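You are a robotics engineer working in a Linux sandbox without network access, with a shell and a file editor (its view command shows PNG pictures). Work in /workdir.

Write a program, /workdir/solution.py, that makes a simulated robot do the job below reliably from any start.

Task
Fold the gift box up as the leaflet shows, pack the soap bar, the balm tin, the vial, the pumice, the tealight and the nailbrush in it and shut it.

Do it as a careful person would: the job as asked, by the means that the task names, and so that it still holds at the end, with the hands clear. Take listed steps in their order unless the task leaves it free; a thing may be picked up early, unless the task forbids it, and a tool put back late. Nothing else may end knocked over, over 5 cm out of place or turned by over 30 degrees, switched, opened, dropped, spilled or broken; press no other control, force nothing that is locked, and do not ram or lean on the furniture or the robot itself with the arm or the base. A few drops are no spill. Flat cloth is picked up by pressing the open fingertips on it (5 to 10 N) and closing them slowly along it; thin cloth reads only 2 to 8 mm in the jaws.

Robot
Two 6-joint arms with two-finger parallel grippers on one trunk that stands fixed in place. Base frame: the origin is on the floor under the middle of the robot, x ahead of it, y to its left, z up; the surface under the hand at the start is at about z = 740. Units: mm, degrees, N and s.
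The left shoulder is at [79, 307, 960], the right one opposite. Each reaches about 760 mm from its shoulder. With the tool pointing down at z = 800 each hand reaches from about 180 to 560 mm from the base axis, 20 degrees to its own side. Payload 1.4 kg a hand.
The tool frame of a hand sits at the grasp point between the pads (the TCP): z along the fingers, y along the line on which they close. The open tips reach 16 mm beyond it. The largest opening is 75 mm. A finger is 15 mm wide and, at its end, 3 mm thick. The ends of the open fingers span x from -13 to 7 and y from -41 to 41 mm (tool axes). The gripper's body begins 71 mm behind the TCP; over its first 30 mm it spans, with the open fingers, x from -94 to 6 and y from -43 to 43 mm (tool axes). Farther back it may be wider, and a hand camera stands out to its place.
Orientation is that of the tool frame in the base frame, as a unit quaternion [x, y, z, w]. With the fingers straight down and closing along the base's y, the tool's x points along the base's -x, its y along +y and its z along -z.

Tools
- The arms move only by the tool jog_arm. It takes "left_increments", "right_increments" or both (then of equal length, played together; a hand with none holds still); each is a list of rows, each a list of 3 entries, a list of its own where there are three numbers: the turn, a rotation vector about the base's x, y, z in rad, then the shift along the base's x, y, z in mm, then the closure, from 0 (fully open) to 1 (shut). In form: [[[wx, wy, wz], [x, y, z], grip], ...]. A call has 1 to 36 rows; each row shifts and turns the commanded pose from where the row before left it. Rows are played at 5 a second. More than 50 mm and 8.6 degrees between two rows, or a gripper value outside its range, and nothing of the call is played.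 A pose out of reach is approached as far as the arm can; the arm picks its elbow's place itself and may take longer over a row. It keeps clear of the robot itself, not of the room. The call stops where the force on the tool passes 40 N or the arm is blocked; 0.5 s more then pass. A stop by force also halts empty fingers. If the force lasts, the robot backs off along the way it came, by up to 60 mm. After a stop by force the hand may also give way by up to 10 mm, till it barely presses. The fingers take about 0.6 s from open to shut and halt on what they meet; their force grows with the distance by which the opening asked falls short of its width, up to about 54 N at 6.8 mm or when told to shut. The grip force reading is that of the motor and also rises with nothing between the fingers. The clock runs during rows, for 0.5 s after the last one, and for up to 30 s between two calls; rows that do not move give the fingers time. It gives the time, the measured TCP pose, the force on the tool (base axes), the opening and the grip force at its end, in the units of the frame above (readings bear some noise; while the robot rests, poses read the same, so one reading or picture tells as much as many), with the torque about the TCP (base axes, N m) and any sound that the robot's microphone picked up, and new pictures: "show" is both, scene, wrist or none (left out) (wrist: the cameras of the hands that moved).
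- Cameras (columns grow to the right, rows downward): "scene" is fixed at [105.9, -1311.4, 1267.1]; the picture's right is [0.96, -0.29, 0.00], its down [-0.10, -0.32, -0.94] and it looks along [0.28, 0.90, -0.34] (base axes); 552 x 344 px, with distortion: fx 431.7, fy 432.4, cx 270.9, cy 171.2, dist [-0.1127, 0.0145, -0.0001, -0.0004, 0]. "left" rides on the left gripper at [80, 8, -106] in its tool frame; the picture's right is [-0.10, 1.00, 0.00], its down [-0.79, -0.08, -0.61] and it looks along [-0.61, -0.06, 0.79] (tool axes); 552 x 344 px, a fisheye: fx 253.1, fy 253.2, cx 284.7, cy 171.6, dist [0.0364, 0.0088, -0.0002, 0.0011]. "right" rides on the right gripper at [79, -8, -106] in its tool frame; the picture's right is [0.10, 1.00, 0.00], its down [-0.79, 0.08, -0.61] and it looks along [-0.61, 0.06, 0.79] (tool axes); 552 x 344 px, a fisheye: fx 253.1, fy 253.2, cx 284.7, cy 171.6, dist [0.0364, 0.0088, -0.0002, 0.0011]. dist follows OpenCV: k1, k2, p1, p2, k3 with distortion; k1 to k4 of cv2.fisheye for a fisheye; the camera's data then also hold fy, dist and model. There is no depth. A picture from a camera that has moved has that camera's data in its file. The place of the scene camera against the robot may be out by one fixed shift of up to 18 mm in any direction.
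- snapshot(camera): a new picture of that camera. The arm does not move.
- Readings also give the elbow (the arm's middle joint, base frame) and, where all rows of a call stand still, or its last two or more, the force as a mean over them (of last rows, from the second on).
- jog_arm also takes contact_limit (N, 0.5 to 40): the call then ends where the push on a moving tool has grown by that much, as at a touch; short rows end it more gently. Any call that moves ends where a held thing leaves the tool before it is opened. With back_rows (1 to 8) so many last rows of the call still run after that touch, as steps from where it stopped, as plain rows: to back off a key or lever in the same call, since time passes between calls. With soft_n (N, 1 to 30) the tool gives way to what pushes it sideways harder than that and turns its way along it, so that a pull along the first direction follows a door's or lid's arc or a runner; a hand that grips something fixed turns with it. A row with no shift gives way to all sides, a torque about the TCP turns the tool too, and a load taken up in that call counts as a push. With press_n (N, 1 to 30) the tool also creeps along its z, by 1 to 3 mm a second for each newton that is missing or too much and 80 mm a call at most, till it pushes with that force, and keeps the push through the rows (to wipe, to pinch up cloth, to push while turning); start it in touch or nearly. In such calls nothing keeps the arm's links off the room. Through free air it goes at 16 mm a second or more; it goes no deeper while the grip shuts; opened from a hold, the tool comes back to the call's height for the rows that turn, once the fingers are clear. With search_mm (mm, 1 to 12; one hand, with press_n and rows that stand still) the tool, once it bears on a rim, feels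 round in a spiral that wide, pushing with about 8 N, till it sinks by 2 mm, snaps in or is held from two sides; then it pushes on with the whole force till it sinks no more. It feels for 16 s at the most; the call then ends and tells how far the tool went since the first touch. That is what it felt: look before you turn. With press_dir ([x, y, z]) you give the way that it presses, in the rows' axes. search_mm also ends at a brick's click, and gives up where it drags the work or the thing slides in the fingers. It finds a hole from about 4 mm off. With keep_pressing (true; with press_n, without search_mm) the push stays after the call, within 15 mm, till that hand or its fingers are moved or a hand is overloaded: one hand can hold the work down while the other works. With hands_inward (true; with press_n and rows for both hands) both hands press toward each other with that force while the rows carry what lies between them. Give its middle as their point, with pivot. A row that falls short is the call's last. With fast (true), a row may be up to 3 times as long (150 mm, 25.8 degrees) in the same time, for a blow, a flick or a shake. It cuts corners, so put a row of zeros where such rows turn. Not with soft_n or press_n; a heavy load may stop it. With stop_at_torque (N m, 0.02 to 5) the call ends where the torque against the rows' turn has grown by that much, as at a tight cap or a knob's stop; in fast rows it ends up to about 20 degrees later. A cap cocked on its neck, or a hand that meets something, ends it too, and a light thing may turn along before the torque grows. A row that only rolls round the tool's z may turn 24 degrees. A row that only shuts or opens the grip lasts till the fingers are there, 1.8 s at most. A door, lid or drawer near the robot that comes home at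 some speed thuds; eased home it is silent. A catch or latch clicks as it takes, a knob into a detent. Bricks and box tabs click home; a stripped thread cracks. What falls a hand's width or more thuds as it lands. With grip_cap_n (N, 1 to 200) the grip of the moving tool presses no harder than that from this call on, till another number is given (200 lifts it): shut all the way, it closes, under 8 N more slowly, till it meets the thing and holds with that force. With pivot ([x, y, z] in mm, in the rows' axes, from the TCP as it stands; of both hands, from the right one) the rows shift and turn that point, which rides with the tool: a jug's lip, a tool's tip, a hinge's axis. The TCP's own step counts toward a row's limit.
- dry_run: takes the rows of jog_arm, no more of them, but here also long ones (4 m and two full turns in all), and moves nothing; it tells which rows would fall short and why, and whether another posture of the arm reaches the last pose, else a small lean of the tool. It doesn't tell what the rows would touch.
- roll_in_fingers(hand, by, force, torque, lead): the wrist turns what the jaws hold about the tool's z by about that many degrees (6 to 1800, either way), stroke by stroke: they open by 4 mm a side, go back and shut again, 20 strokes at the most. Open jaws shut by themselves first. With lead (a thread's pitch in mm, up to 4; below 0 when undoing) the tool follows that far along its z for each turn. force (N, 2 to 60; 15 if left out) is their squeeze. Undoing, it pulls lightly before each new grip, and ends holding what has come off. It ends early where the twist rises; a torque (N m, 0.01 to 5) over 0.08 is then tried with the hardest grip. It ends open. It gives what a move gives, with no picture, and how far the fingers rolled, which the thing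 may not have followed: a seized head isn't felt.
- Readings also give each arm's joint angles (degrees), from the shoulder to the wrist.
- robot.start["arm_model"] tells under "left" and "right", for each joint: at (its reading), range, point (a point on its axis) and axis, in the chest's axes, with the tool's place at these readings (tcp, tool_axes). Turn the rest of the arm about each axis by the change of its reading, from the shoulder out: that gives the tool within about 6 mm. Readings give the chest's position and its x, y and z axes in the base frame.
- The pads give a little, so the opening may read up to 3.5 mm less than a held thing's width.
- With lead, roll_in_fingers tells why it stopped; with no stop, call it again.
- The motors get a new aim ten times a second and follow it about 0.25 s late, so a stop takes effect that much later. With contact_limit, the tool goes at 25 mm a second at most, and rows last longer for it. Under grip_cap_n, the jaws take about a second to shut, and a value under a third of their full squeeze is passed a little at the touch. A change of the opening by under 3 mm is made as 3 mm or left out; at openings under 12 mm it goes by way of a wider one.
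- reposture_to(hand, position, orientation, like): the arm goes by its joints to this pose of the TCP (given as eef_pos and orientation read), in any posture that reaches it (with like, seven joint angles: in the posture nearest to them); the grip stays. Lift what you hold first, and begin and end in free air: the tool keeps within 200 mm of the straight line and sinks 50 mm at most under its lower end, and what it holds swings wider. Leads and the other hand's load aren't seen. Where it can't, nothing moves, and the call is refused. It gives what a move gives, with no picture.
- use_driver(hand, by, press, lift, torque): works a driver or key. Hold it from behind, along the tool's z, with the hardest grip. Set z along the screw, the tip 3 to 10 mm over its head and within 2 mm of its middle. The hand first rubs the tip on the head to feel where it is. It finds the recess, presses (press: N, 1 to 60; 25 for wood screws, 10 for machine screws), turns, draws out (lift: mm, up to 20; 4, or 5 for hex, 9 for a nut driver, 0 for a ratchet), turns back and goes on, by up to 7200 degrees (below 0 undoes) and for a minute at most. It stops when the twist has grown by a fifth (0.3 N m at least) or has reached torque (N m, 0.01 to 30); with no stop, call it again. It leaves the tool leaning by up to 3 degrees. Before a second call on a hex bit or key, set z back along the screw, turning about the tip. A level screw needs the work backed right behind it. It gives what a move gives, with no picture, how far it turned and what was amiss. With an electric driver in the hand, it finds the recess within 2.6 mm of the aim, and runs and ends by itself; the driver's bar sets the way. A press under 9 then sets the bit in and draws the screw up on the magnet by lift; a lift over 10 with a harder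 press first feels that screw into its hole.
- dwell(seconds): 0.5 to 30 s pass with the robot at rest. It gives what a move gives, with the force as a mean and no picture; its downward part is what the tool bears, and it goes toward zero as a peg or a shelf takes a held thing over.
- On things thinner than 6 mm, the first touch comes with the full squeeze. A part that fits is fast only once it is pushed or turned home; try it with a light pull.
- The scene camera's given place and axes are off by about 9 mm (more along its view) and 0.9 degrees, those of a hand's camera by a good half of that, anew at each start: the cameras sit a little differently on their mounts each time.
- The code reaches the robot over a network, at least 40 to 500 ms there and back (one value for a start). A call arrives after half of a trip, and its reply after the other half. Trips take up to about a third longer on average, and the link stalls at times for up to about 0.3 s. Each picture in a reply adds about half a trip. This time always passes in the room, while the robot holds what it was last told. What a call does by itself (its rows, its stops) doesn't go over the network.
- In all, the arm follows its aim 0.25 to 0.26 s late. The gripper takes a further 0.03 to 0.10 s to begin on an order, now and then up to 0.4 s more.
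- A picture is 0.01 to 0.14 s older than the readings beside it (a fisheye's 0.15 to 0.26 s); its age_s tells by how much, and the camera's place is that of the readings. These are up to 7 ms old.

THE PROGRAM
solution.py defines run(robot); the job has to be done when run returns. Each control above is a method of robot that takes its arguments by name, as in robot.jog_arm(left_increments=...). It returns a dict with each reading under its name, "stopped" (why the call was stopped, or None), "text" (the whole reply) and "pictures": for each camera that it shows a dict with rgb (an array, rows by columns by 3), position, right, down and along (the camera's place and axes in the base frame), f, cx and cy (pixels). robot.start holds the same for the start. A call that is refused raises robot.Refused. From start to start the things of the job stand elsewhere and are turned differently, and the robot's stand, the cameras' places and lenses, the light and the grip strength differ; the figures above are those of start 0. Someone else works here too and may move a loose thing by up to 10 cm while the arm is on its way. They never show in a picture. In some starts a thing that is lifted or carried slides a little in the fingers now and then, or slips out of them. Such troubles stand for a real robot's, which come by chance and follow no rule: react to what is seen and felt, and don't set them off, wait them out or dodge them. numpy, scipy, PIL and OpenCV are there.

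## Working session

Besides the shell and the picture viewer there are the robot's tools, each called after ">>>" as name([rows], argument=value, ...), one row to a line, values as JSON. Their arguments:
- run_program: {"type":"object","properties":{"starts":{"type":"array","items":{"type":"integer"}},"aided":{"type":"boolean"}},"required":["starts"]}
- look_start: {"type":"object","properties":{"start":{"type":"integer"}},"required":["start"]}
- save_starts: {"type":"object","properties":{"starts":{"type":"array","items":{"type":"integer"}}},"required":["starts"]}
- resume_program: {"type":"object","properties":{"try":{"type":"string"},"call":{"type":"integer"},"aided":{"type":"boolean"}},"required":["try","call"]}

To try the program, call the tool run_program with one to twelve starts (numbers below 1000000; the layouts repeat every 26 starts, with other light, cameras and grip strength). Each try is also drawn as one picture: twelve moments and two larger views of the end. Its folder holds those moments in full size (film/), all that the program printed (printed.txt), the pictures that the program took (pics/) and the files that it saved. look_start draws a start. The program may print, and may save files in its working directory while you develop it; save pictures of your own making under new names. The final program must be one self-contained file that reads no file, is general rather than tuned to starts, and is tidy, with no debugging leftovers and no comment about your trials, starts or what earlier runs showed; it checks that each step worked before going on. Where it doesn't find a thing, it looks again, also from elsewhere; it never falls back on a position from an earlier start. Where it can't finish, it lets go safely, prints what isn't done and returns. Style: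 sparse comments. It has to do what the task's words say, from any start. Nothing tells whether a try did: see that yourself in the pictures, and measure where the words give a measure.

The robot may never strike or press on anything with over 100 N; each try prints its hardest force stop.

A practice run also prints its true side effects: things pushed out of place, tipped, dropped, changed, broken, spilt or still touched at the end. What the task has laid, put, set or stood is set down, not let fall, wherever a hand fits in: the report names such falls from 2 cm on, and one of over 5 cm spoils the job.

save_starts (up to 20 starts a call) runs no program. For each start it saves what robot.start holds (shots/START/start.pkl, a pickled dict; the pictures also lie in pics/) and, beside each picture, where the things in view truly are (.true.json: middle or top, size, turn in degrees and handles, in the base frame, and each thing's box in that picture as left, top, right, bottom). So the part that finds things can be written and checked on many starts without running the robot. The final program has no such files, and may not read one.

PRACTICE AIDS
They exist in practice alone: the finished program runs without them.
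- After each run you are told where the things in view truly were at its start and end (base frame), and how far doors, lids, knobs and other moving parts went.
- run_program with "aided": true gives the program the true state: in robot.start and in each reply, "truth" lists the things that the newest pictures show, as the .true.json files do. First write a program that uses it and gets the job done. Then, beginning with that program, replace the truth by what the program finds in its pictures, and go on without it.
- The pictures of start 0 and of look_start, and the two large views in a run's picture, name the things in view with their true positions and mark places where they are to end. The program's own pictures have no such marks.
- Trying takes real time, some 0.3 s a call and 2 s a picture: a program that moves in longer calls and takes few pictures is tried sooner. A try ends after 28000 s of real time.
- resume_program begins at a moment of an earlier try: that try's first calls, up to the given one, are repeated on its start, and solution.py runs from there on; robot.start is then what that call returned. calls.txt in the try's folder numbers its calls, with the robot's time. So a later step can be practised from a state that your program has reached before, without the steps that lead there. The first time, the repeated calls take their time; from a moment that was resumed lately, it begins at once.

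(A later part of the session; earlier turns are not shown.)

```bash
cd /workdir && ls -la . src dev && wc -l src/*.py && cat src/a_geom.py src/b_arm.py src/c_box.py
```

```text
.:
total 116
drwxr-xr-x  9 agent agent  4096 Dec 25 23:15 .
drwxr-xr-x 22 root  root   4096 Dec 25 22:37 ..
drwxr-xr-x  4 agent agent  4096 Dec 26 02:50 dev
drwxr-xr-x  2 agent agent  4096 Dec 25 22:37 pics
drwxr-xr-x 45 agent agent  4096 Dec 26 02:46 runs
drwxr-xr-x 28 agent agent  4096 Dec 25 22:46 shots
-rw-r--r--  1 agent agent 81383 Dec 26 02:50 solution.py
drwxr-xr-x  2 agent agent  4096 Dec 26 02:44 src
drwxr-xr-x  3 agent agent  4096 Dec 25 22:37 start0
drwxr-xr-x  3 agent agent  4096 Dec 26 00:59 tmp

dev:
total 296
drwxr-xr-x 4 agent agent  4096 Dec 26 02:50 .
drwxr-xr-x 9 agent agent  4096 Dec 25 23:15 ..
drwxr-xr-x 2 agent agent  4096 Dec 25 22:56 __pycache__
-rw-r--r-- 1 agent agent   339 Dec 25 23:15 build.py
-rw-r--r-- 1 agent agent 15382 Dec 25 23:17 cal1.pkl
-rw-r--r-- 1 agent agent  2177 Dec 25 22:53 cam.py
-rw-r--r-- 1 agent agent  7095 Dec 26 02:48 devtools.py
-rw-r--r-- 1 agent agent    21 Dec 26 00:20 e0.py
-rw-r--r-- 1 agent agent  1773 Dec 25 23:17 e1.py
-rw-r--r-- 1 agent agent  1285 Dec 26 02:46 e10.py
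-rw-r--r-- 1 agent agent  2435 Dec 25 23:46 e2.py
-rw-r--r-- 1 agent agent  1653 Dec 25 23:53 e3.py
-rw-r--r-- 1 agent agent   951 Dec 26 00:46 e4.py
-rw-r--r-- 1 agent agent  1209 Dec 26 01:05 e5.py
-rw-r--r-- 1 agent agent   839 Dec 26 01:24 e6.py
-rw-r--r-- 1 agent agent   435 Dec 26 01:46 e7.py
-rw-r--r-- 1 agent agent   262 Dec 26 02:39 e8.py
-rw-r--r-- 1 agent agent  1211 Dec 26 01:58 e9.py
-rw-r--r-- 1 agent agent  3300 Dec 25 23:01 flatfit.py
-rw-r--r-- 1 agent agent   289 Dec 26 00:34 g1.py
-rw-r--r-- 1 agent agent   468 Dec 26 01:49 g2.py
-rw-r--r-- 1 agent agent   902 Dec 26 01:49 g3.py
-rw-r--r-- 1 agent agent   427 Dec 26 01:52 g4.py
-rw-r--r-- 1 agent agent   735 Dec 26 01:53 g5.py
-rw-r--r-- 1 agent agent   246 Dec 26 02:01 gh.py
-rw-r--r-- 1 agent agent  1994 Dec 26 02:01 ghost.py
-rw-r--r-- 1 agent agent  1763 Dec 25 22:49 kin.py
-rw-r--r-- 1 agent agent  2027 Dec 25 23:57 lay.py
-rw-r--r-- 1 agent agent 13656 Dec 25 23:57 layouts.pkl
-rw-r--r-- 1 agent agent 72999 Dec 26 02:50 lib.py
-rw-r--r-- 1 agent agent   678 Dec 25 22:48 mont.py
-rw-r--r-- 1 agent agent  2411 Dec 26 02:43 old_pinch.txt
-rw-r--r-- 1 agent agent  1129 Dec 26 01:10 p1.py
-rw-r--r-- 1 agent agent  2306 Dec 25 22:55 rig.py
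drwxr-xr-x 2 agent agent  4096 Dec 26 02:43 src_v1
-rw-r--r-- 1 agent agent   803 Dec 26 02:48 sv.py
-rw-r--r-- 1 agent agent  1021 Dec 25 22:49 t1.py
-rw-r--r-- 1 agent agent   966 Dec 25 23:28 t10.py
-rw-r--r-- 1 agent agent   900 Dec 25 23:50 t11.py
-rw-r--r-- 1 agent agent  1649 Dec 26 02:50 t12.py
-rw-r--r-- 1 agent agent   429 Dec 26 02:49 t13.py
-rw-r--r-- 1 agent agent   844 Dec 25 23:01 t2.py
-rw-r--r-- 1 agent agent  2780 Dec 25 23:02 t3.py
-rw-r--r-- 1 agent agent  2285 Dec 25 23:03 t4.py
-rw-r--r-- 1 agent agent  1249 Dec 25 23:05 t5.py
-rw-r--r-- 1 agent agent  1148 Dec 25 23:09 t6.py
-rw-r--r-- 1 agent agent  3121 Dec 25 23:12 t7.py
-rw-r--r-- 1 agent agent  2631 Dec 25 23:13 t8.py
-rw-r--r-- 1 agent agent   947 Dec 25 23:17 t9.py
-rw-r--r-- 1 agent agent   512 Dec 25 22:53 truth.py

src:
total 92
drwxr-xr-x 2 agent agent  4096 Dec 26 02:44 .
drwxr-xr-x 9 agent agent  4096 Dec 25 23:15 ..
-rw-r--r-- 1 agent agent  3310 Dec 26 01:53 a_geom.py
-rw-r--r-- 1 agent agent  5563 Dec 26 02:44 b_arm.py
-rw-r--r-- 1 agent agent  3126 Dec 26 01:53 c_box.py
-rw-r--r-- 1 agent agent  9813 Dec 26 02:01 d_see.py
-rw-r--r-- 1 agent agent  7967 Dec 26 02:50 e_cell.py
-rw-r--r-- 1 agent agent 14720 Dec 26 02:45 f_moves.py
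-rw-r--r-- 1 agent agent  6768 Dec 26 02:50 g_look.py
-rw-r--r-- 1 agent agent 21732 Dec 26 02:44 h_fold.py
  121 src/a_geom.py
  107 src/b_arm.py
   77 src/c_box.py
  229 src/d_see.py
  166 src/e_cell.py
  308 src/f_moves.py
  133 src/g_look.py
  397 src/h_fold.py
 1538 total
from collections import namedtuple
from functools import lru_cache
from itertools import islice

import cv2
import numpy as np
from scipy import ndimage
from scipy.spatial.distance import cdist
from scipy.spatial.transform import Rotation

# ---------------------------------------------------------------- geometry

TABLE = 740.0
DOWN = np.diag([-1.0, 1.0, -1.0])
HANDS = ("left", "right")


class Trouble(Exception):
    """A step that could not be done."""


def vec(*a):
    return np.array(a, float)


def unit(v):
    return v / (np.linalg.norm(v, axis=-1, keepdims=True) + 1e-12)


def skew(a):
    return np.array([[0, -a[2], a[1]], [a[2], 0, -a[0]], [-a[1], a[0], 0]])


def turn(axis, deg):
    k, t = skew(axis), np.radians(deg)
    return np.eye(3) + np.sin(t) * k + (1 - np.cos(t)) * k @ k


def spin(v):
    """Rotation matrix of a rotation vector in degrees."""
    n = np.linalg.norm(v)
    return turn(v / n, n) if n > 1e-9 else np.eye(3)


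def spin_of(R):
    return np.degrees(Rotation.from_matrix(R).as_rotvec())


def rx(deg):
    return turn((1, 0, 0), deg)


def ry(deg):
    return turn((0, 1, 0), deg)


def rz(deg):
    return turn((0, 0, 1), deg)


def sin(deg):
    return np.sin(np.radians(deg))


def cos(deg):
    return np.cos(np.radians(deg))


def heading(v):
    return np.degrees(np.arctan2(v[1], v[0]))


def wrap(deg, period=360):
    return (deg + period / 2) % period - period / 2


def slopes(f, x, step=1e-3):
    y = f(x)
    return np.array([(f(x + step * e) - y) / step for e in np.eye(len(x))]).T


def sample(img, uv):
    return ndimage.map_coordinates(img, [uv[..., 1], uv[..., 0]], order=1, mode="nearest")


class Picture:
    """One picture with its lens; points are given in the camera's axes."""

    def __init__(self, data):
        self.rgb = np.asarray(data["rgb"]).astype(np.float32)
        self.fisheye = data.get("model") == "fisheye"
        self.k = np.asarray(data.get("dist", np.zeros(5)), float)
        self.f = vec(data["f"], data.get("fy", data["f"]))
        self.c = vec(data["cx"], data["cy"])
        self.place = np.array(data["position"], float)
        self.axes = Rotation.from_matrix(np.array([data["right"], data["down"], data["along"]]).T).as_matrix()
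        self.size = vec(*self.rgb.shape[1::-1])

    def stretch(self, t):
        k = self.k
        if self.fisheye:
            return 1 + t ** 2 * (k[0] + t ** 2 * (k[1] + t ** 2 * (k[2] + t ** 2 * k[3])))
        return 1 + t ** 2 * (k[0] + t ** 2 * k[1])

    def pixels(self, X):
        r = np.hypot(X[..., 0], X[..., 1]) + 1e-9
        t = np.arctan2(r, X[..., 2]) if self.fisheye else np.minimum(r / np.maximum(X[..., 2], 1e-3), 1.5)
        return X[..., :2] * (t * self.stretch(t) / r)[..., None] * self.f + self.c

    def rays(self, uv):
        xy = (np.asarray(uv, float) - self.c) / self.f
        r = np.linalg.norm(xy, axis=-1, keepdims=True) + 1e-9
        t = r
        for _ in range(12):
            t = r / self.stretch(t)
        t = t if self.fisheye else np.arctan(t)
        return np.concatenate([xy / r * np.sin(t), np.cos(t)], axis=-1)

    def holds(self, uv, rim=4):
        inside = np.all((uv > rim) & (uv < self.size - 1 - rim), axis=-1)
        return inside & (np.linalg.norm(uv - self.c, axis=-1) < 285 - rim) if self.fisheye else inside


# ---------------------------------------------------------------- arms

WORK = vec(380, 0, TABLE)
# What differs between an arm's readings and its true pose: joint zeros, sag of the wrist,
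# turn and shift of its foot, turn and shift of its camera.
ARM_SPREAD = np.r_[0.5, 1.2, 1.2, 3.5, 1.5, 3.0, 0.1, 0.2, [0.9] * 3, [9.0] * 3, [0.4] * 3, [6.0] * 3]
BACKLASH = vec(0.1, 0, 0, 0, 0.07, 0.04)
FRICTION = vec(0.15, 0.3, 0.25, 0.25, 0.28, 0.2)
STIFFNESS = vec(80, 80, 80, 10, 10, 10)


class Arm:
    def __init__(self, name, start):
        model, chest = start["arm_model"][name], np.array(start["chest position"])
        self.name, self.side = name, 1 if name == "left" else -1
        self.used = [i for i, a in enumerate(model["axis"]) if np.linalg.norm(a) > 0.5]
        self.zero = np.array(model["at"])[self.used]
        self.low, self.high = np.array(model["range"])[self.used].T
        self.points = np.array(model["point"])[self.used] + chest
        self.axes = unit(np.array(model["axis"])[self.used])
        self.p0 = np.array(start[name + "_eef_pos"], float)
        self.R0 = Rotation.from_matrix(np.array(model["tool_axes"]).T).as_matrix()
        self.cross = [(skew(a), skew(a) @ skew(a)) for a in self.axes]
        along = unit(vec(-0.6093, -0.0596 * self.side, 0.7907))
        right = unit(np.cross(np.cross(along, vec(-0.0975 * self.side, 0.9952, 0)), along))
        self.mount = vec(79.7, 7.8 * self.side, -106.5), np.array([right, np.cross(along, right), along]).T
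        self.errors = np.zeros(len(ARM_SPREAD))
        self.q, self.trend = self.zero.copy(), np.zeros(6)
        self.goal, self.trim, self.bias = self.q.copy(), np.zeros(6), np.zeros(6)
        self.sent = self.chain(self.q)[:2]
        self.grip, self.width, self.exit = 0.0, 75.0, []

    def chain(self, q):
        """Tool pose, joint points and joint axes as the readings have them."""
        R, t, points, axes = np.eye(3), np.zeros(3), np.zeros((6, 3)), np.zeros((6, 3))
        angles = np.radians(q - self.zero)
        for j, (k, kk) in enumerate(self.cross):
            points[j], axes[j] = R @ self.points[j] + t, R @ self.axes[j]
            R = R @ (np.eye(3) + np.sin(angles[j]) * k + (1 - np.cos(angles[j])) * kk)
            t = points[j] - R @ self.points[j]
        return R @ self.p0 + t, R @ self.R0, points, axes

    def true_chain(self, q, errors=None):
        e = self.errors if errors is None else errors
        p, R, points, axes = self.chain(q)
        lever = p + R @ (-40, 0, -100) - points[3:5]
        load = 0.011 * (lever[:, 0] * axes[3:5, 1] - lever[:, 1] * axes[3:5, 0])
        q = q + e[:6]
        q[3:5] += (0.2 + e[6:8]) * load
        p, R, points, axes = self.chain(q)
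        Q = spin(e[8:11])
        shift = WORK - Q @ WORK + e[11:14]
        return Q @ p + shift, Q @ R, points @ Q.T + shift, axes @ Q.T

    def pose(self, errors=None, q=None):
        return self.true_chain(self.q - BACKLASH * self.trend if q is None else q, errors)[:2]

    def camera_on_tool(self, e):
        return self.mount[0] + e[3:], spin(e[:3]) @ self.mount[1]

    def camera(self, errors=None, q=None):
        e = self.errors if errors is None else errors
        (p, R), (mp, mR) = self.pose(e, q), self.camera_on_tool(e[14:])
        return p + R @ mp, R @ mR

    def room(self, q):
        return min((q - self.low).min(), (self.high - q).min(), q[2] - 24, 65 - abs(q[4] - 90))

    def solve(self, p, R, q=None, chain=None):
        """Joint angles for a true pose and their least distance from a limit (below 0: no reach)."""
        if q is None:
            out = heading(p - self.points[0])
            roll = wrap(heading(-R[:, 0]) - out)
            q = vec(out * self.axes[0][2], 30, 95, 35, 90, 0)
            q[5] = np.clip(roll * np.sign(self.chain(q)[3][5, 2]), -110, 110)
        for _ in range(30):
            pp, RR, points, axes = (chain or self.true_chain)(q)
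            miss = np.r_[p - pp, 3.5 * spin_of(R @ RR.T)]
            if miss @ miss < 0.01:
                return q, self.room(q)
            J = np.vstack([np.radians(np.cross(axes, pp - points)).T, 3.5 * axes.T])
            step = J.T @ np.linalg.solve(J @ J.T + 0.01 * np.eye(6), miss)
            q = q + step * min(1, 25 / np.abs(step).max())
        return q, -100.0

    def strain(self, q, point, push):
        """How far the joints' aims must lead for a point of the tool to push with that force."""
        p, R, points, axes = self.true_chain(q)
        return np.degrees(np.cross(axes, p + R @ point - points) @ push / 1000 / STIFFNESS)

    def pushing(self, point):
        """The force that the joints' lag tells at a point of the tool."""
        p, R, points, axes = self.true_chain(self.q)
        torque = np.radians(self.goal + self.bias + self.trim - FRICTION * self.trend - self.q) * STIFFNESS
        weight = 1 / (FRICTION * STIFFNESS)
        return np.linalg.lstsq(weight[:, None] * np.cross(axes, p + R @ point - points) / 1000, weight * torque, rcond=None)[0]

    def read(self, reply):
        q = np.array(reply[self.name + "_joint angles"], float)[self.used]
        p, _, points, axes = self.chain(q)
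        J = np.radians(np.cross(axes, p - points)).T
        q = q + J.T @ np.linalg.solve(J @ J.T + 25 * np.eye(3), np.array(reply[self.name + "_eef_pos"]) - p)
        self.trend = np.clip(self.trend + (q - self.q) / 0.15, -1, 1)
        self.q, self.width = q, reply[self.name + "_grip_width"]
        self.force = np.array(reply.get(self.name + "_mean force", reply[self.name + "_contact_force"]), float)


# ---------------------------------------------------------------- the box
# Box frame: origin on the table under the middle of the floor, u toward the lid, v to the left.

CARD = 3.0


def mirrored(half):
    return half + [(u, -v) for u, v in half[::-1]]


def make_panels():
    """name: (parent, point on the crease, axis that folds it up, outline when flat)."""
    panels = {
        "floor": (None, (0, 0), (1, 0), mirrored([(-76.6, 106.4), (76.6, 106.4)])),
        "front": ("floor", (-76.6, 0), (0, 1), mirrored([(-125.7, 108.3), (-76.6, 108.3)])),
        "top": ("front", (-125.7, 0), (0, 1), mirrored([(-132.4, 104), (-125.7, 104)])),
        "inner": ("top", (-132.4, 0), (0, 1), mirrored(
            [(-180.5, 41), (-183.4, 43), (-183.4, 74), (-180.5, 76), (-180.5, 101.2), (-132.4, 104)])),
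        "back": ("floor", (76.6, 0), (0, -1), mirrored([(76.6, 106.4), (126, 106.4)])),
        "lid": ("back", (126, 0), (0, -1), mirrored([(126, 101.7), (269.5, 101.7)])),
        "flap": ("lid", (269.5, 0), (0, -1), mirrored([(269.5, 97.2), (310.7, 85)])),
    }
    for s, tag in ((1, "L"), (-1, "R")):
        for name, parent, point, axis, outline in (
            ("side", "floor", (0, 106.4), (s, 0), [(-73.2, 106.4), (-73.2, 155.8), (73.2, 155.8), (73.2, 106.4)]),
            ("fear", "side" + tag, (-73.2, 0), (0, 1),
             [(-133.6, 109.7), (-133.6, 144), (-113.7, 153.9), (-73.2, 153.9), (-73.2, 109.7)]),
            ("bear", "side" + tag, (73.2, 0), (0, -1),
             [(73.2, 109.7), (73.2, 153.8), (111, 153.8), (131, 143.7), (131, 109.7)]),
            ("wing", "lid", (0, 101.7), (s, 0),
             [(133.5, 101.7), (134.3, 107.4), (140.4, 118.7), (152.1, 128.6), (165.7, 136.7), (179, 142.9),
              (247.8, 142.9), (263.6, 101.7)]),
        ):
            panels[name + tag] = (parent, (point[0], s * point[1]), axis, [(u, s * v) for u, v in outline][::s])
    return {n: (p, vec(*pt, CARD / 2), vec(*ax, 0), np.array(o, float)) for n, (p, pt, ax, o) in panels.items()}


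PANELS = make_panels()
CREASES = list(PANELS)[1:]


def fold_frames(angles):
    """For each panel the (R, t) that takes its flat place to its folded one."""
    return frames_at(*(angles[name] for name in CREASES))


@lru_cache(maxsize=256)
def frames_at(*angles):
    frames = {"floor": (np.eye(3), np.zeros(3))}
    for name, angle in zip(CREASES, angles):
        parent, point, axis, _ = PANELS[name]
        (R, t), Q = frames[parent], turn(axis, angle)
        frames[name] = R @ Q, t + R @ (point - Q @ point)
    return frames


def on_panel(angles, name, u, v, w=CARD / 2):
    R, t = fold_frames(angles)[name]
    return R @ vec(u, v, w) + t


def hull_lines(outline):
    hull = cv2.convexHull(outline.astype(np.float32))[:, 0].astype(float)
    along = unit(np.roll(hull, -1, 0) - hull)
    out = np.c_[along[:, 1], -along[:, 0]]
    return out, (hull * out).sum(1)


HULLS = {name: hull_lines(panel[3]) for name, panel in PANELS.items()}


def outside(name, uv):
    """How far flat points lie outside a panel's hull."""
    out, reach = HULLS[name]
    return (uv @ out.T - reach).max(-1)
```

```bash
cd /workdir && cat src/d_see.py src/e_cell.py
```

```text
# ---------------------------------------------------------------- seeing the box


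def make_rim():
    """Points along the card's cut edges: panel, flat place, outward direction."""
    rim = []
    for name, (_, _, _, outline) in PANELS.items():
        centre = outline.mean(0)
        for a, b in zip(outline, np.roll(outline, -1, 0)):
            length = np.linalg.norm(b - a)
            if length < 8:
                continue
            out = vec(a[1] - b[1], b[0] - a[0]) / length
            out *= np.sign(out @ (a - centre))
            for t in np.linspace(3 / length, 1 - 3 / length, max(2, int(length / 5))):
                p = a + t * (b - a)
                joined = any(outside(n, p + 0.5 * out) < 0 for n in PANELS if n != name)
                rim.append((list(PANELS).index(name), *p, *out, joined))
    return np.array(rim)


RIM = make_rim()


def hits(frames, eye, rays):
    """Distance along each ray to each panel (inf where it passes)."""
    far = np.full((len(PANELS), len(rays)), np.inf)
    for k, name in enumerate(PANELS):
        R, t = frames[name]
        o, d = (eye - t) @ R, rays @ R
        s = (CARD / 2 - o[2]) / np.where(np.abs(d[:, 2]) < 1e-6, 1e-6, d[:, 2])
        ok = (s > 0) & (outside(name, o[:2] + s[:, None] * d[:, :2]) < 0.5)
        far[k, ok] = s[ok]
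    return far


def tints(rgb):
    level = rgb.mean(-1) + 20
    r, g, b = np.moveaxis(rgb, -1, 0)
    return (r - g) / level, (b - g) / level


def is_card(rgb):
    red, blue = tints(rgb)
    lit = rgb.max(-1) > np.where(red > 0.12, 55, 105)
    return (red > 0.012) & (red < 0.5) & (blue > -0.3 * red - 0.035) & (blue < red + 0.03) & lit


def is_table(rgb):
    red, blue = tints(rgb)
    return (blue - red > 0.13) & (red < -0.04) & (rgb.max(-1) > 60)


def is_ground(rgb):
    """Anything that is neither card nor the dark robot."""
    return is_table(rgb) | ((rgb.max(-1) > 150) & ~is_card(rgb))


def make_borders():
    borders = {}
    for name, (_, _, _, outline) in PANELS.items():
        legs = zip(outline, np.roll(outline, -1, 0))
        flat = np.concatenate([np.linspace(a, b, 1 + int(np.linalg.norm(b - a) / 35), endpoint=False) for a, b in legs])
        borders[name] = np.c_[flat, np.full(len(flat), CARD / 2)]
    return borders


BORDERS = make_borders()


def card_votes(pic):
    """A quarter-size picture: 1 on card, -1 where there is none."""
    smooth = cv2.GaussianBlur(pic.rgb, (0, 0), 1.0)
    return cv2.resize(is_card(smooth) - is_ground(smooth).astype(np.float32), None, fx=0.25, fy=0.25, interpolation=cv2.INTER_AREA)


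def silhouette(pic, eye, axes, angles):
    frames, mask = fold_frames(angles), np.zeros((int(pic.size[1]) // 4, int(pic.size[0]) // 4), np.uint8)
    P = [flat @ frames[name][0].T + frames[name][1] for name, flat in BORDERS.items()]
    uv = np.rint(((pic.pixels((np.concatenate(P) - eye) @ axes) + 0.5) / 4 - 0.5) * 16).astype(np.int32)
    for part in np.split(uv, np.cumsum([len(p) for p in P])[:-1]):
        cv2.fillPoly(mask, [part], 1, shift=4)
    return mask


def climb(score, x, spread, strides=(1, 0.5, 0.25, 0.12)):
    """Pattern search for the best score, in strides that are parts of each value's spread."""
    best = score(x)
    for stride in strides:
        for _ in range(8):
            before = best
            for step in np.diag(spread * stride):
                for y in (x + step, x - step):
                    if (value := score(y)) > best:
                        best, x = value, y
            if best == before:
                break
    return best, x


def best_step(profile, allowed, s):
    """Where along each profile the allowed fall is steepest, and how steep."""
    fall = profile[:, 4:-8] - profile[:, 8:-4]
    j = np.where(allowed, fall, 0).argmax(1)
    i, k = np.arange(len(j)), np.clip(j, 1, fall.shape[1] - 2)
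    a, b, c = fall[i, k - 1], fall[i, k], fall[i, k + 1]
    part = np.clip(0.5 * (a - c) / np.minimum(a - 2 * b + c, -1e-6), -1, 1)
    return s[6:-6][k] + 0.5 * part, np.where(allowed[i, j] & (j == k), b, 0)


def rim_points(frames, chosen, face=0.0):
    R = np.array([frames[n][0] for n in PANELS])[chosen[:, 0].astype(int)]
    t = np.array([frames[n][1] for n in PANELS])[chosen[:, 0].astype(int)]
    flat = np.c_[chosen[:, 1:3], CARD / 2 + face + np.zeros(len(chosen))]
    return np.einsum("nij,nj->ni", R, flat) + t, R


def find_rim(pic, eye, axes, angles, reach):
    """Match the box's outline against the table; eye and axes are the camera's, in the box frame."""
    frames = fold_frames(angles)
    P, R = rim_points(frames, RIM)
    out = np.einsum("nij,nj->ni", R[:, :, :2], RIM[:, 3:5])
    along = np.cross(R[:, :, 2], out)
    away = unit(np.cross(along, P - eye))
    away *= np.sign((away * out).sum(1) + 1e-9)[:, None]
    face = CARD / 2 * np.sign((away * R[:, :, 2]).sum(1))
    P = P + face[:, None] * R[:, :, 2]
    dist = np.linalg.norm(P - eye, axis=1)
    uv = pic.pixels((P - eye) @ axes)
    clear = np.isinf(hits(frames, eye, unit(P + away * (1 + 0.008 * dist[:, None]) - eye)).min(0))
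    keep = clear & pic.holds(uv) & (((P - eye) @ axes)[:, 2] > 10)
    P, uv, along, away = P[keep], uv[keep], along[keep], away[keep]
    t = unit(pic.pixels((P + along - eye) @ axes) - uv)
    n = np.c_[-t[:, 1], t[:, 0]]
    n *= np.sign(((pic.pixels((P + away - eye) @ axes) - uv) * n).sum(1))[:, None]
    s = np.arange(-reach - 3, reach + 3.01, 0.5)
    line = uv[:, None] + s[:, None] * n[:, None]
    rgb = np.stack([sum(sample(pic.rgb[..., c], line + k * t[:, None]) for k in (-1, 1)) / 2 for c in range(3)], -1)
    table, card = is_table(rgb[:, 12:]), is_card(rgb[:, :-12])
    shift, steep = best_step(rgb[..., 0] - 0.7 * rgb[..., 2], card & table, s)
    other = best_step(rgb @ (1, -1.5, 0.5), card & is_ground(rgb[:, 12:]) & ~table, s)
    shift, steep = np.where(steep > 8, shift, other[0]), np.maximum(steep, other[1])
    found = uv + shift[:, None] * n
    good = (steep > 8) & pic.holds(found)
    backed = (is_card(rgb) | is_ground(rgb))[:, [0, -1]].all(1)
    return RIM[keep][good], face[keep][good], found[good], n[good], RIM[keep][backed, 0]


def fit_box(pic, eye, axes, cover, angles, loose):
    """Fit the camera's pose in the box frame (prior covariance cover) and the loose creases (name: spread)."""
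    names = list(loose)
    prior = np.zeros((6 + len(names),) * 2)
    prior[:6, :6] = np.linalg.inv(cover)
    prior[6:, 6:] = np.diag([loose[n] ** -2.0 for n in names])
    x, info = np.zeros(len(prior)), prior

    def state(x):
        return eye + x[3:6], spin(x[:3]) @ axes, {**angles, **{n: angles[n] + d for n, d in zip(names, x[6:])}}

    spread = np.sqrt(np.trace(cover[3:, 3:])) * pic.f[0] / np.linalg.norm(eye) + 5 * np.sqrt(np.trace(cover[:3, :3]))
    reach = float(np.clip(1.5 * spread + max([0, *loose.values()]), 6, 45))
    for reach in [round(reach * 0.6 ** k) for k in range(6) if reach * 0.6 ** k > 3.5] + [3, 3]:
        rim, face, found, n, tried = find_rim(pic, *state(x), reach)
        if len(rim) < 10:
            return None

        def miss(x):
            e, A, a = state(x)
            return ((pic.pixels((rim_points(fold_frames(a), rim, face)[0] - e) @ A) - found) * n).sum(1)

        J = slopes(miss, x)
        for _ in range(3):
            r = miss(x)
            w = 1 / (1 + (6 * r / reach) ** 2) / (reach / 3) ** 2
            info = J.T @ (w[:, None] * J) + prior
            x = x - np.linalg.solve(info, J.T @ (w * r) + prior @ x)
    close = np.abs(miss(x)) < 1.2
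    after = np.linalg.inv(info)
    return dict(x=x[:6], cover=after[:6, :6], angles=state(x)[2], count=close.sum(), share=close.sum() / len(tried),
                spread=dict(zip(names, np.sqrt(np.diag(after)[6:]))), state=state(x), found=found[close],
                seen={name: int((rim[close, 0] == k).sum()) for k, name in enumerate(PANELS)})


def make_finger_rim():
    """Outline of an open finger as its own camera sees it: place, direction, way out in the picture."""
    rim = []
    for s in (1, -1):
        for a, b, count, out in (((7, 40.6, 14), (7, 45.8, -14), 9, (s, 0)), ((7, 50.3, -24), (7, 63.1, -55), 8, (s, 0)),
                                 ((7, 38.4, 14.5), (7, 38.9, 14.5), 2, (0, -1)), ((3, 38.3, 16), (-6, 38.3, 16), 3, (-s, 0)),
                                 ((-11, 38.65, 13), (-40, 40.5, -17), 8, (-s, 0))):
            a, b = vec(*a) * (1, s, 1), vec(*b) * (1, s, 1)
            rim += [np.r_[a + t * (b - a), unit(b - a), out] for t in np.linspace(0, 1, count)]
    return np.array(rim)


FINGER_RIM = make_finger_rim()


def fit_fingers(pic, arm):
    """How the hand's camera sits, from the open fingers: (values, information) or None."""
    def pixels(x, P):
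        p, R = arm.camera_on_tool(x)
        return pic.pixels((P - p) @ R)

    P, bright = FINGER_RIM[:, :3], pic.rgb.max(-1)
    x, prior = np.zeros(6), np.diag(ARM_SPREAD[14:] ** -2.0)
    for reach in (16, 10, 6, 3, 3, 2):
        uv = pixels(x, P)
        t = unit(pixels(x, P + FINGER_RIM[:, 3:6]) - uv)
        n = np.c_[-t[:, 1], t[:, 0]]
        n *= np.sign((n * FINGER_RIM[:, 6:]).sum(1))[:, None]
        s = np.arange(-reach - 3, reach + 3.01, 0.5)
        v = sample(bright, uv[:, None] + s[:, None] * n[:, None])
        shift, steep = best_step(-v, (v[:, :-12] < 125) & (v[:, 12:] > v[:, :-12] + 35), s)
        good = steep > 15
        found = uv + shift[:, None] * n

        def miss(x):
            return ((pixels(x, P) - found) * n).sum(1)[good]

        J = slopes(miss, x)
        for _ in range(4):
            r = miss(x)
            w = 1 / (1 + (4 * r / reach) ** 2) / (reach / 3) ** 2
            info = J.T @ (w[:, None] * J)
            x = x - np.linalg.solve(info + prior, J.T @ (w * r) + prior @ x)
    return (x, info + prior) if (np.abs(miss(x)) < 1).sum() > 40 else None


# ---------------------------------------------------------------- robot and belief

TIP = vec(-0.5, 0, 16)
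# A point of the tool at a place in the box frame, with the tool's axes, its closure, its push and the creases' angles then.
Aim = namedtuple("Aim", "at R point grip push shape", defaults=(TIP, None, np.zeros(3), None))
ONE_VIEW = np.diag(np.r_[[0.15] * 3, [0.7] * 3] ** 2)


class Cell:
    """The two arms, and a Gaussian belief about their errors and the box's place."""

    def __init__(self, robot):
        self.robot, self.reply = robot, robot.start
        self.arms = {h: Arm(h, robot.start) for h in HANDS}
        self.left, self.right = self.arms["left"], self.arms["right"]
        for arm in self.arms.values():
            arm.read(robot.start)
        self.box = vec(0, 0, 0)
        self.angles = dict.fromkeys(CREASES, 0.0)
        self.cover = np.diag(np.r_[ARM_SPREAD, ARM_SPREAD, 12, 12, 3] ** 2)
        self.sounds = []

    def other(self, arm):
        return self.right if arm is self.left else self.left

    def part(self, arm):
        return np.arange(len(ARM_SPREAD)) + (0 if arm is self.left else len(ARM_SPREAD))

    def to_world(self, p, R=np.eye(3)):
        B = rz(self.box[2])
        return B @ p + vec(*self.box[:2], TABLE), B @ R

    def to_box(self, p, R=np.eye(3), box=None):
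        box = self.box if box is None else box
        B = rz(-box[2])
        return B @ (p - vec(*box[:2], TABLE)), B @ R

    def correct(self, index, H, cover, x, after):
        """Take in a fit that moved H @ state (prior covariance cover) by x and left the covariance after."""
        gain = self.cover[:, index] @ H.T @ np.linalg.inv(cover)
        step = gain @ x
        self.cover = self.cover - gain @ (cover - after) @ gain.T
        for arm in self.arms.values():
            arm.errors = arm.errors + step[self.part(arm)]
        self.box = self.box + step[-3:]

    def learn_mount(self, arm, pic):
        fit = fit_fingers(pic, arm)
        if fit:
            index = self.part(arm)[14:]
            cover = self.cover[np.ix_(index, index)]
            H, noise = np.eye(6), np.linalg.inv(fit[1]) + np.diag([0.05] * 3 + [0.3] * 3) ** 2
            K = cover @ np.linalg.inv(cover + noise)
            self.correct(index, H, cover, K @ (fit[0] - arm.errors[14:]), cover - K @ cover)
        return fit is not None

    def may_have_moved(self, mm, deg):
        self.cover[-3:, -3:] += np.diag([mm, mm, deg]) ** 2

    def forget_box(self, mm, deg):
        self.cover[-3:], self.cover[:, -3:] = 0, 0
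        self.may_have_moved(mm, deg)

    def glimpse_box(self, arm, pic, loose, mm, deg):
        """Bring the box's place and loose creases (name: spread) near to what a hand picture shows."""
        votes, camera = card_votes(pic), arm.camera()
        x0, spread = np.r_[self.box, [self.angles[n] for n in loose]], np.r_[mm, mm, deg, list(loose.values())]

        def score(x):
            mask = silhouette(pic, *self.to_box(*camera, x[:3]), {**self.angles, **dict(zip(loose, x[3:]))})
            return (votes * mask).sum() - 3 * (((x - x0) / spread) ** 2).sum()

        x = max((climb(score, x0 + np.r_[0, 0, 0, k * spread[3:]], spread) for k in ((0, -1, 1) if loose else (0,))), key=lambda r: r[0])[1]
        self.box, self.angles = x[:3], {**self.angles, **dict(zip(loose, x[3:]))}
        self.forget_box(6, 2)

    def see_box(self, arm, pic, loose=None):
        """Update the belief from a hand picture; None if the box is not as expected."""
        index = np.r_[self.part(arm), -3, -2, -1]
        x0 = np.r_[arm.errors, self.box]
        eye, axes = self.to_box(*arm.camera())

        def view(x):
            e, A = self.to_box(*arm.camera(x[:-3]), x[-3:])
            return np.r_[spin_of(A @ axes.T), e - eye]

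        H = slopes(view, x0)
        cover = H @ self.cover[np.ix_(index, index)] @ H.T + ONE_VIEW
        fit = fit_box(pic, eye, axes, cover, self.angles, loose or {})
        self.last_fit = fit
        if not fit or fit["count"] < 30 or fit["share"] < 0.45 or fit["x"] @ np.linalg.solve(cover, fit["x"]) > 45:
            return None
        self.correct(index, H, cover, fit["x"], fit["cover"])
        self.angles = fit["angles"]
        return fit

    def take(self, reply):
        self.reply = reply
        for arm in self.arms.values():
            arm.read(reply)
            if reply["stopped"] or any(k.startswith(arm.name + " hand out of reach") for k in reply):
                arm.goal, arm.trim, arm.bias, arm.sent = arm.q.copy(), np.zeros(6), np.zeros(6), arm.chain(arm.q)[:2]
        return reply

    def play(self, tracks, rest=0, show=None, **options):
        """Play joint tracks {arm: [(q, grip, bias), ...]} together, one entry a row."""
        count = max(len(t) for t in tracks.values()) + rest
        for first in range(0, count, 36):
            call = dict(options)
            for arm, track in tracks.items():
                rows = []
                for k in range(first, min(count, first + 36)):
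                    q, arm.grip, arm.bias = track[min(k, len(track) - 1)] if track else (arm.goal, arm.grip, arm.bias)
                    arm.trim = np.clip(arm.trim + q - arm.goal, np.minimum(arm.trim, -FRICTION), np.maximum(arm.trim, FRICTION))
                    arm.goal = q
                    p, R = arm.chain(q + arm.trim + arm.bias)[:2]
                    rows.append([np.radians(spin_of(R @ arm.sent[1].T)).tolist(), (p - arm.sent[0]).tolist(), float(arm.grip)])
                    arm.sent = p, R
                call[arm.name + "_increments"] = rows
            if show and first + 36 >= count:
                call["show"] = show
            reply = self.take(self.robot.jog_arm(**call))
            if reply["stopped"]:
                break
        return reply

    def tool_pose(self, aim):
        return self.to_world(aim.at - aim.R @ aim.point, aim.R)

    def joints(self, arm, aim, near=None):
        q, room = arm.solve(*self.tool_pose(aim), near)
        if room < 1:
            raise Trouble(f"the {arm.name} hand cannot reach {aim.at.round()} of the box")
        return q

    def sweep(self, plans, step):
        """Joint tracks along straight lines through each arm's aims, in step with each other."""
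        tracks = {arm: [(arm.goal, arm.grip, arm.bias)] for arm in plans}
        for aims in zip(*plans.values()):
            legs, size = [], 0
            for arm, aim in zip(plans, aims):
                q, grip, bias = tracks[arm][-1]
                p, R = self.to_box(*arm.true_chain(q)[:2])
                wide = 0 if aim.grip is None else aim.grip - grip
                point = aim.point + (0, 37.5 * wide * np.sign(aim.point[1]), 0)
                p, w = p + R @ point, spin_of(aim.R @ R.T)
                lead = arm.strain(self.joints(arm, aim, q), aim.point, rz(self.box[2]) @ aim.push) - bias
                size = max(size, np.linalg.norm(aim.at - p) / step, np.linalg.norm(w) / min(6.0, step), np.abs(lead).max() / 1.5)
                legs.append((arm, aim, p, R, point, w, grip, wide, bias, lead))
            for arm, aim, p, R, point, w, grip, wide, bias, lead in legs:
                for t in np.linspace(0, 1, int(size) + 2)[1:]:
                    between = Aim(p + t * (aim.at - p), spin(t * w) @ R, point + t * (aim.point - point))
                    tracks[arm].append((self.joints(arm, between, tracks[arm][-1][0]), grip + t * wide, bias + t * lead))
        return {arm: track[1:] for arm, track in tracks.items()}

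    def settle(self, *arms, within=1.2):
        """Work off what the soft joints leave between goal and reading."""
        for _ in range(3):
            off = [a for a in arms if np.linalg.norm(a.chain(a.q)[0] - a.chain(a.goal)[0]) > within]
            if not off:
                break
            for arm in off:
                arm.trim = np.clip(arm.trim + 0.9 * (arm.goal - arm.q), -2, 2)
            self.play({arm: [] for arm in off}, rest=1)
```

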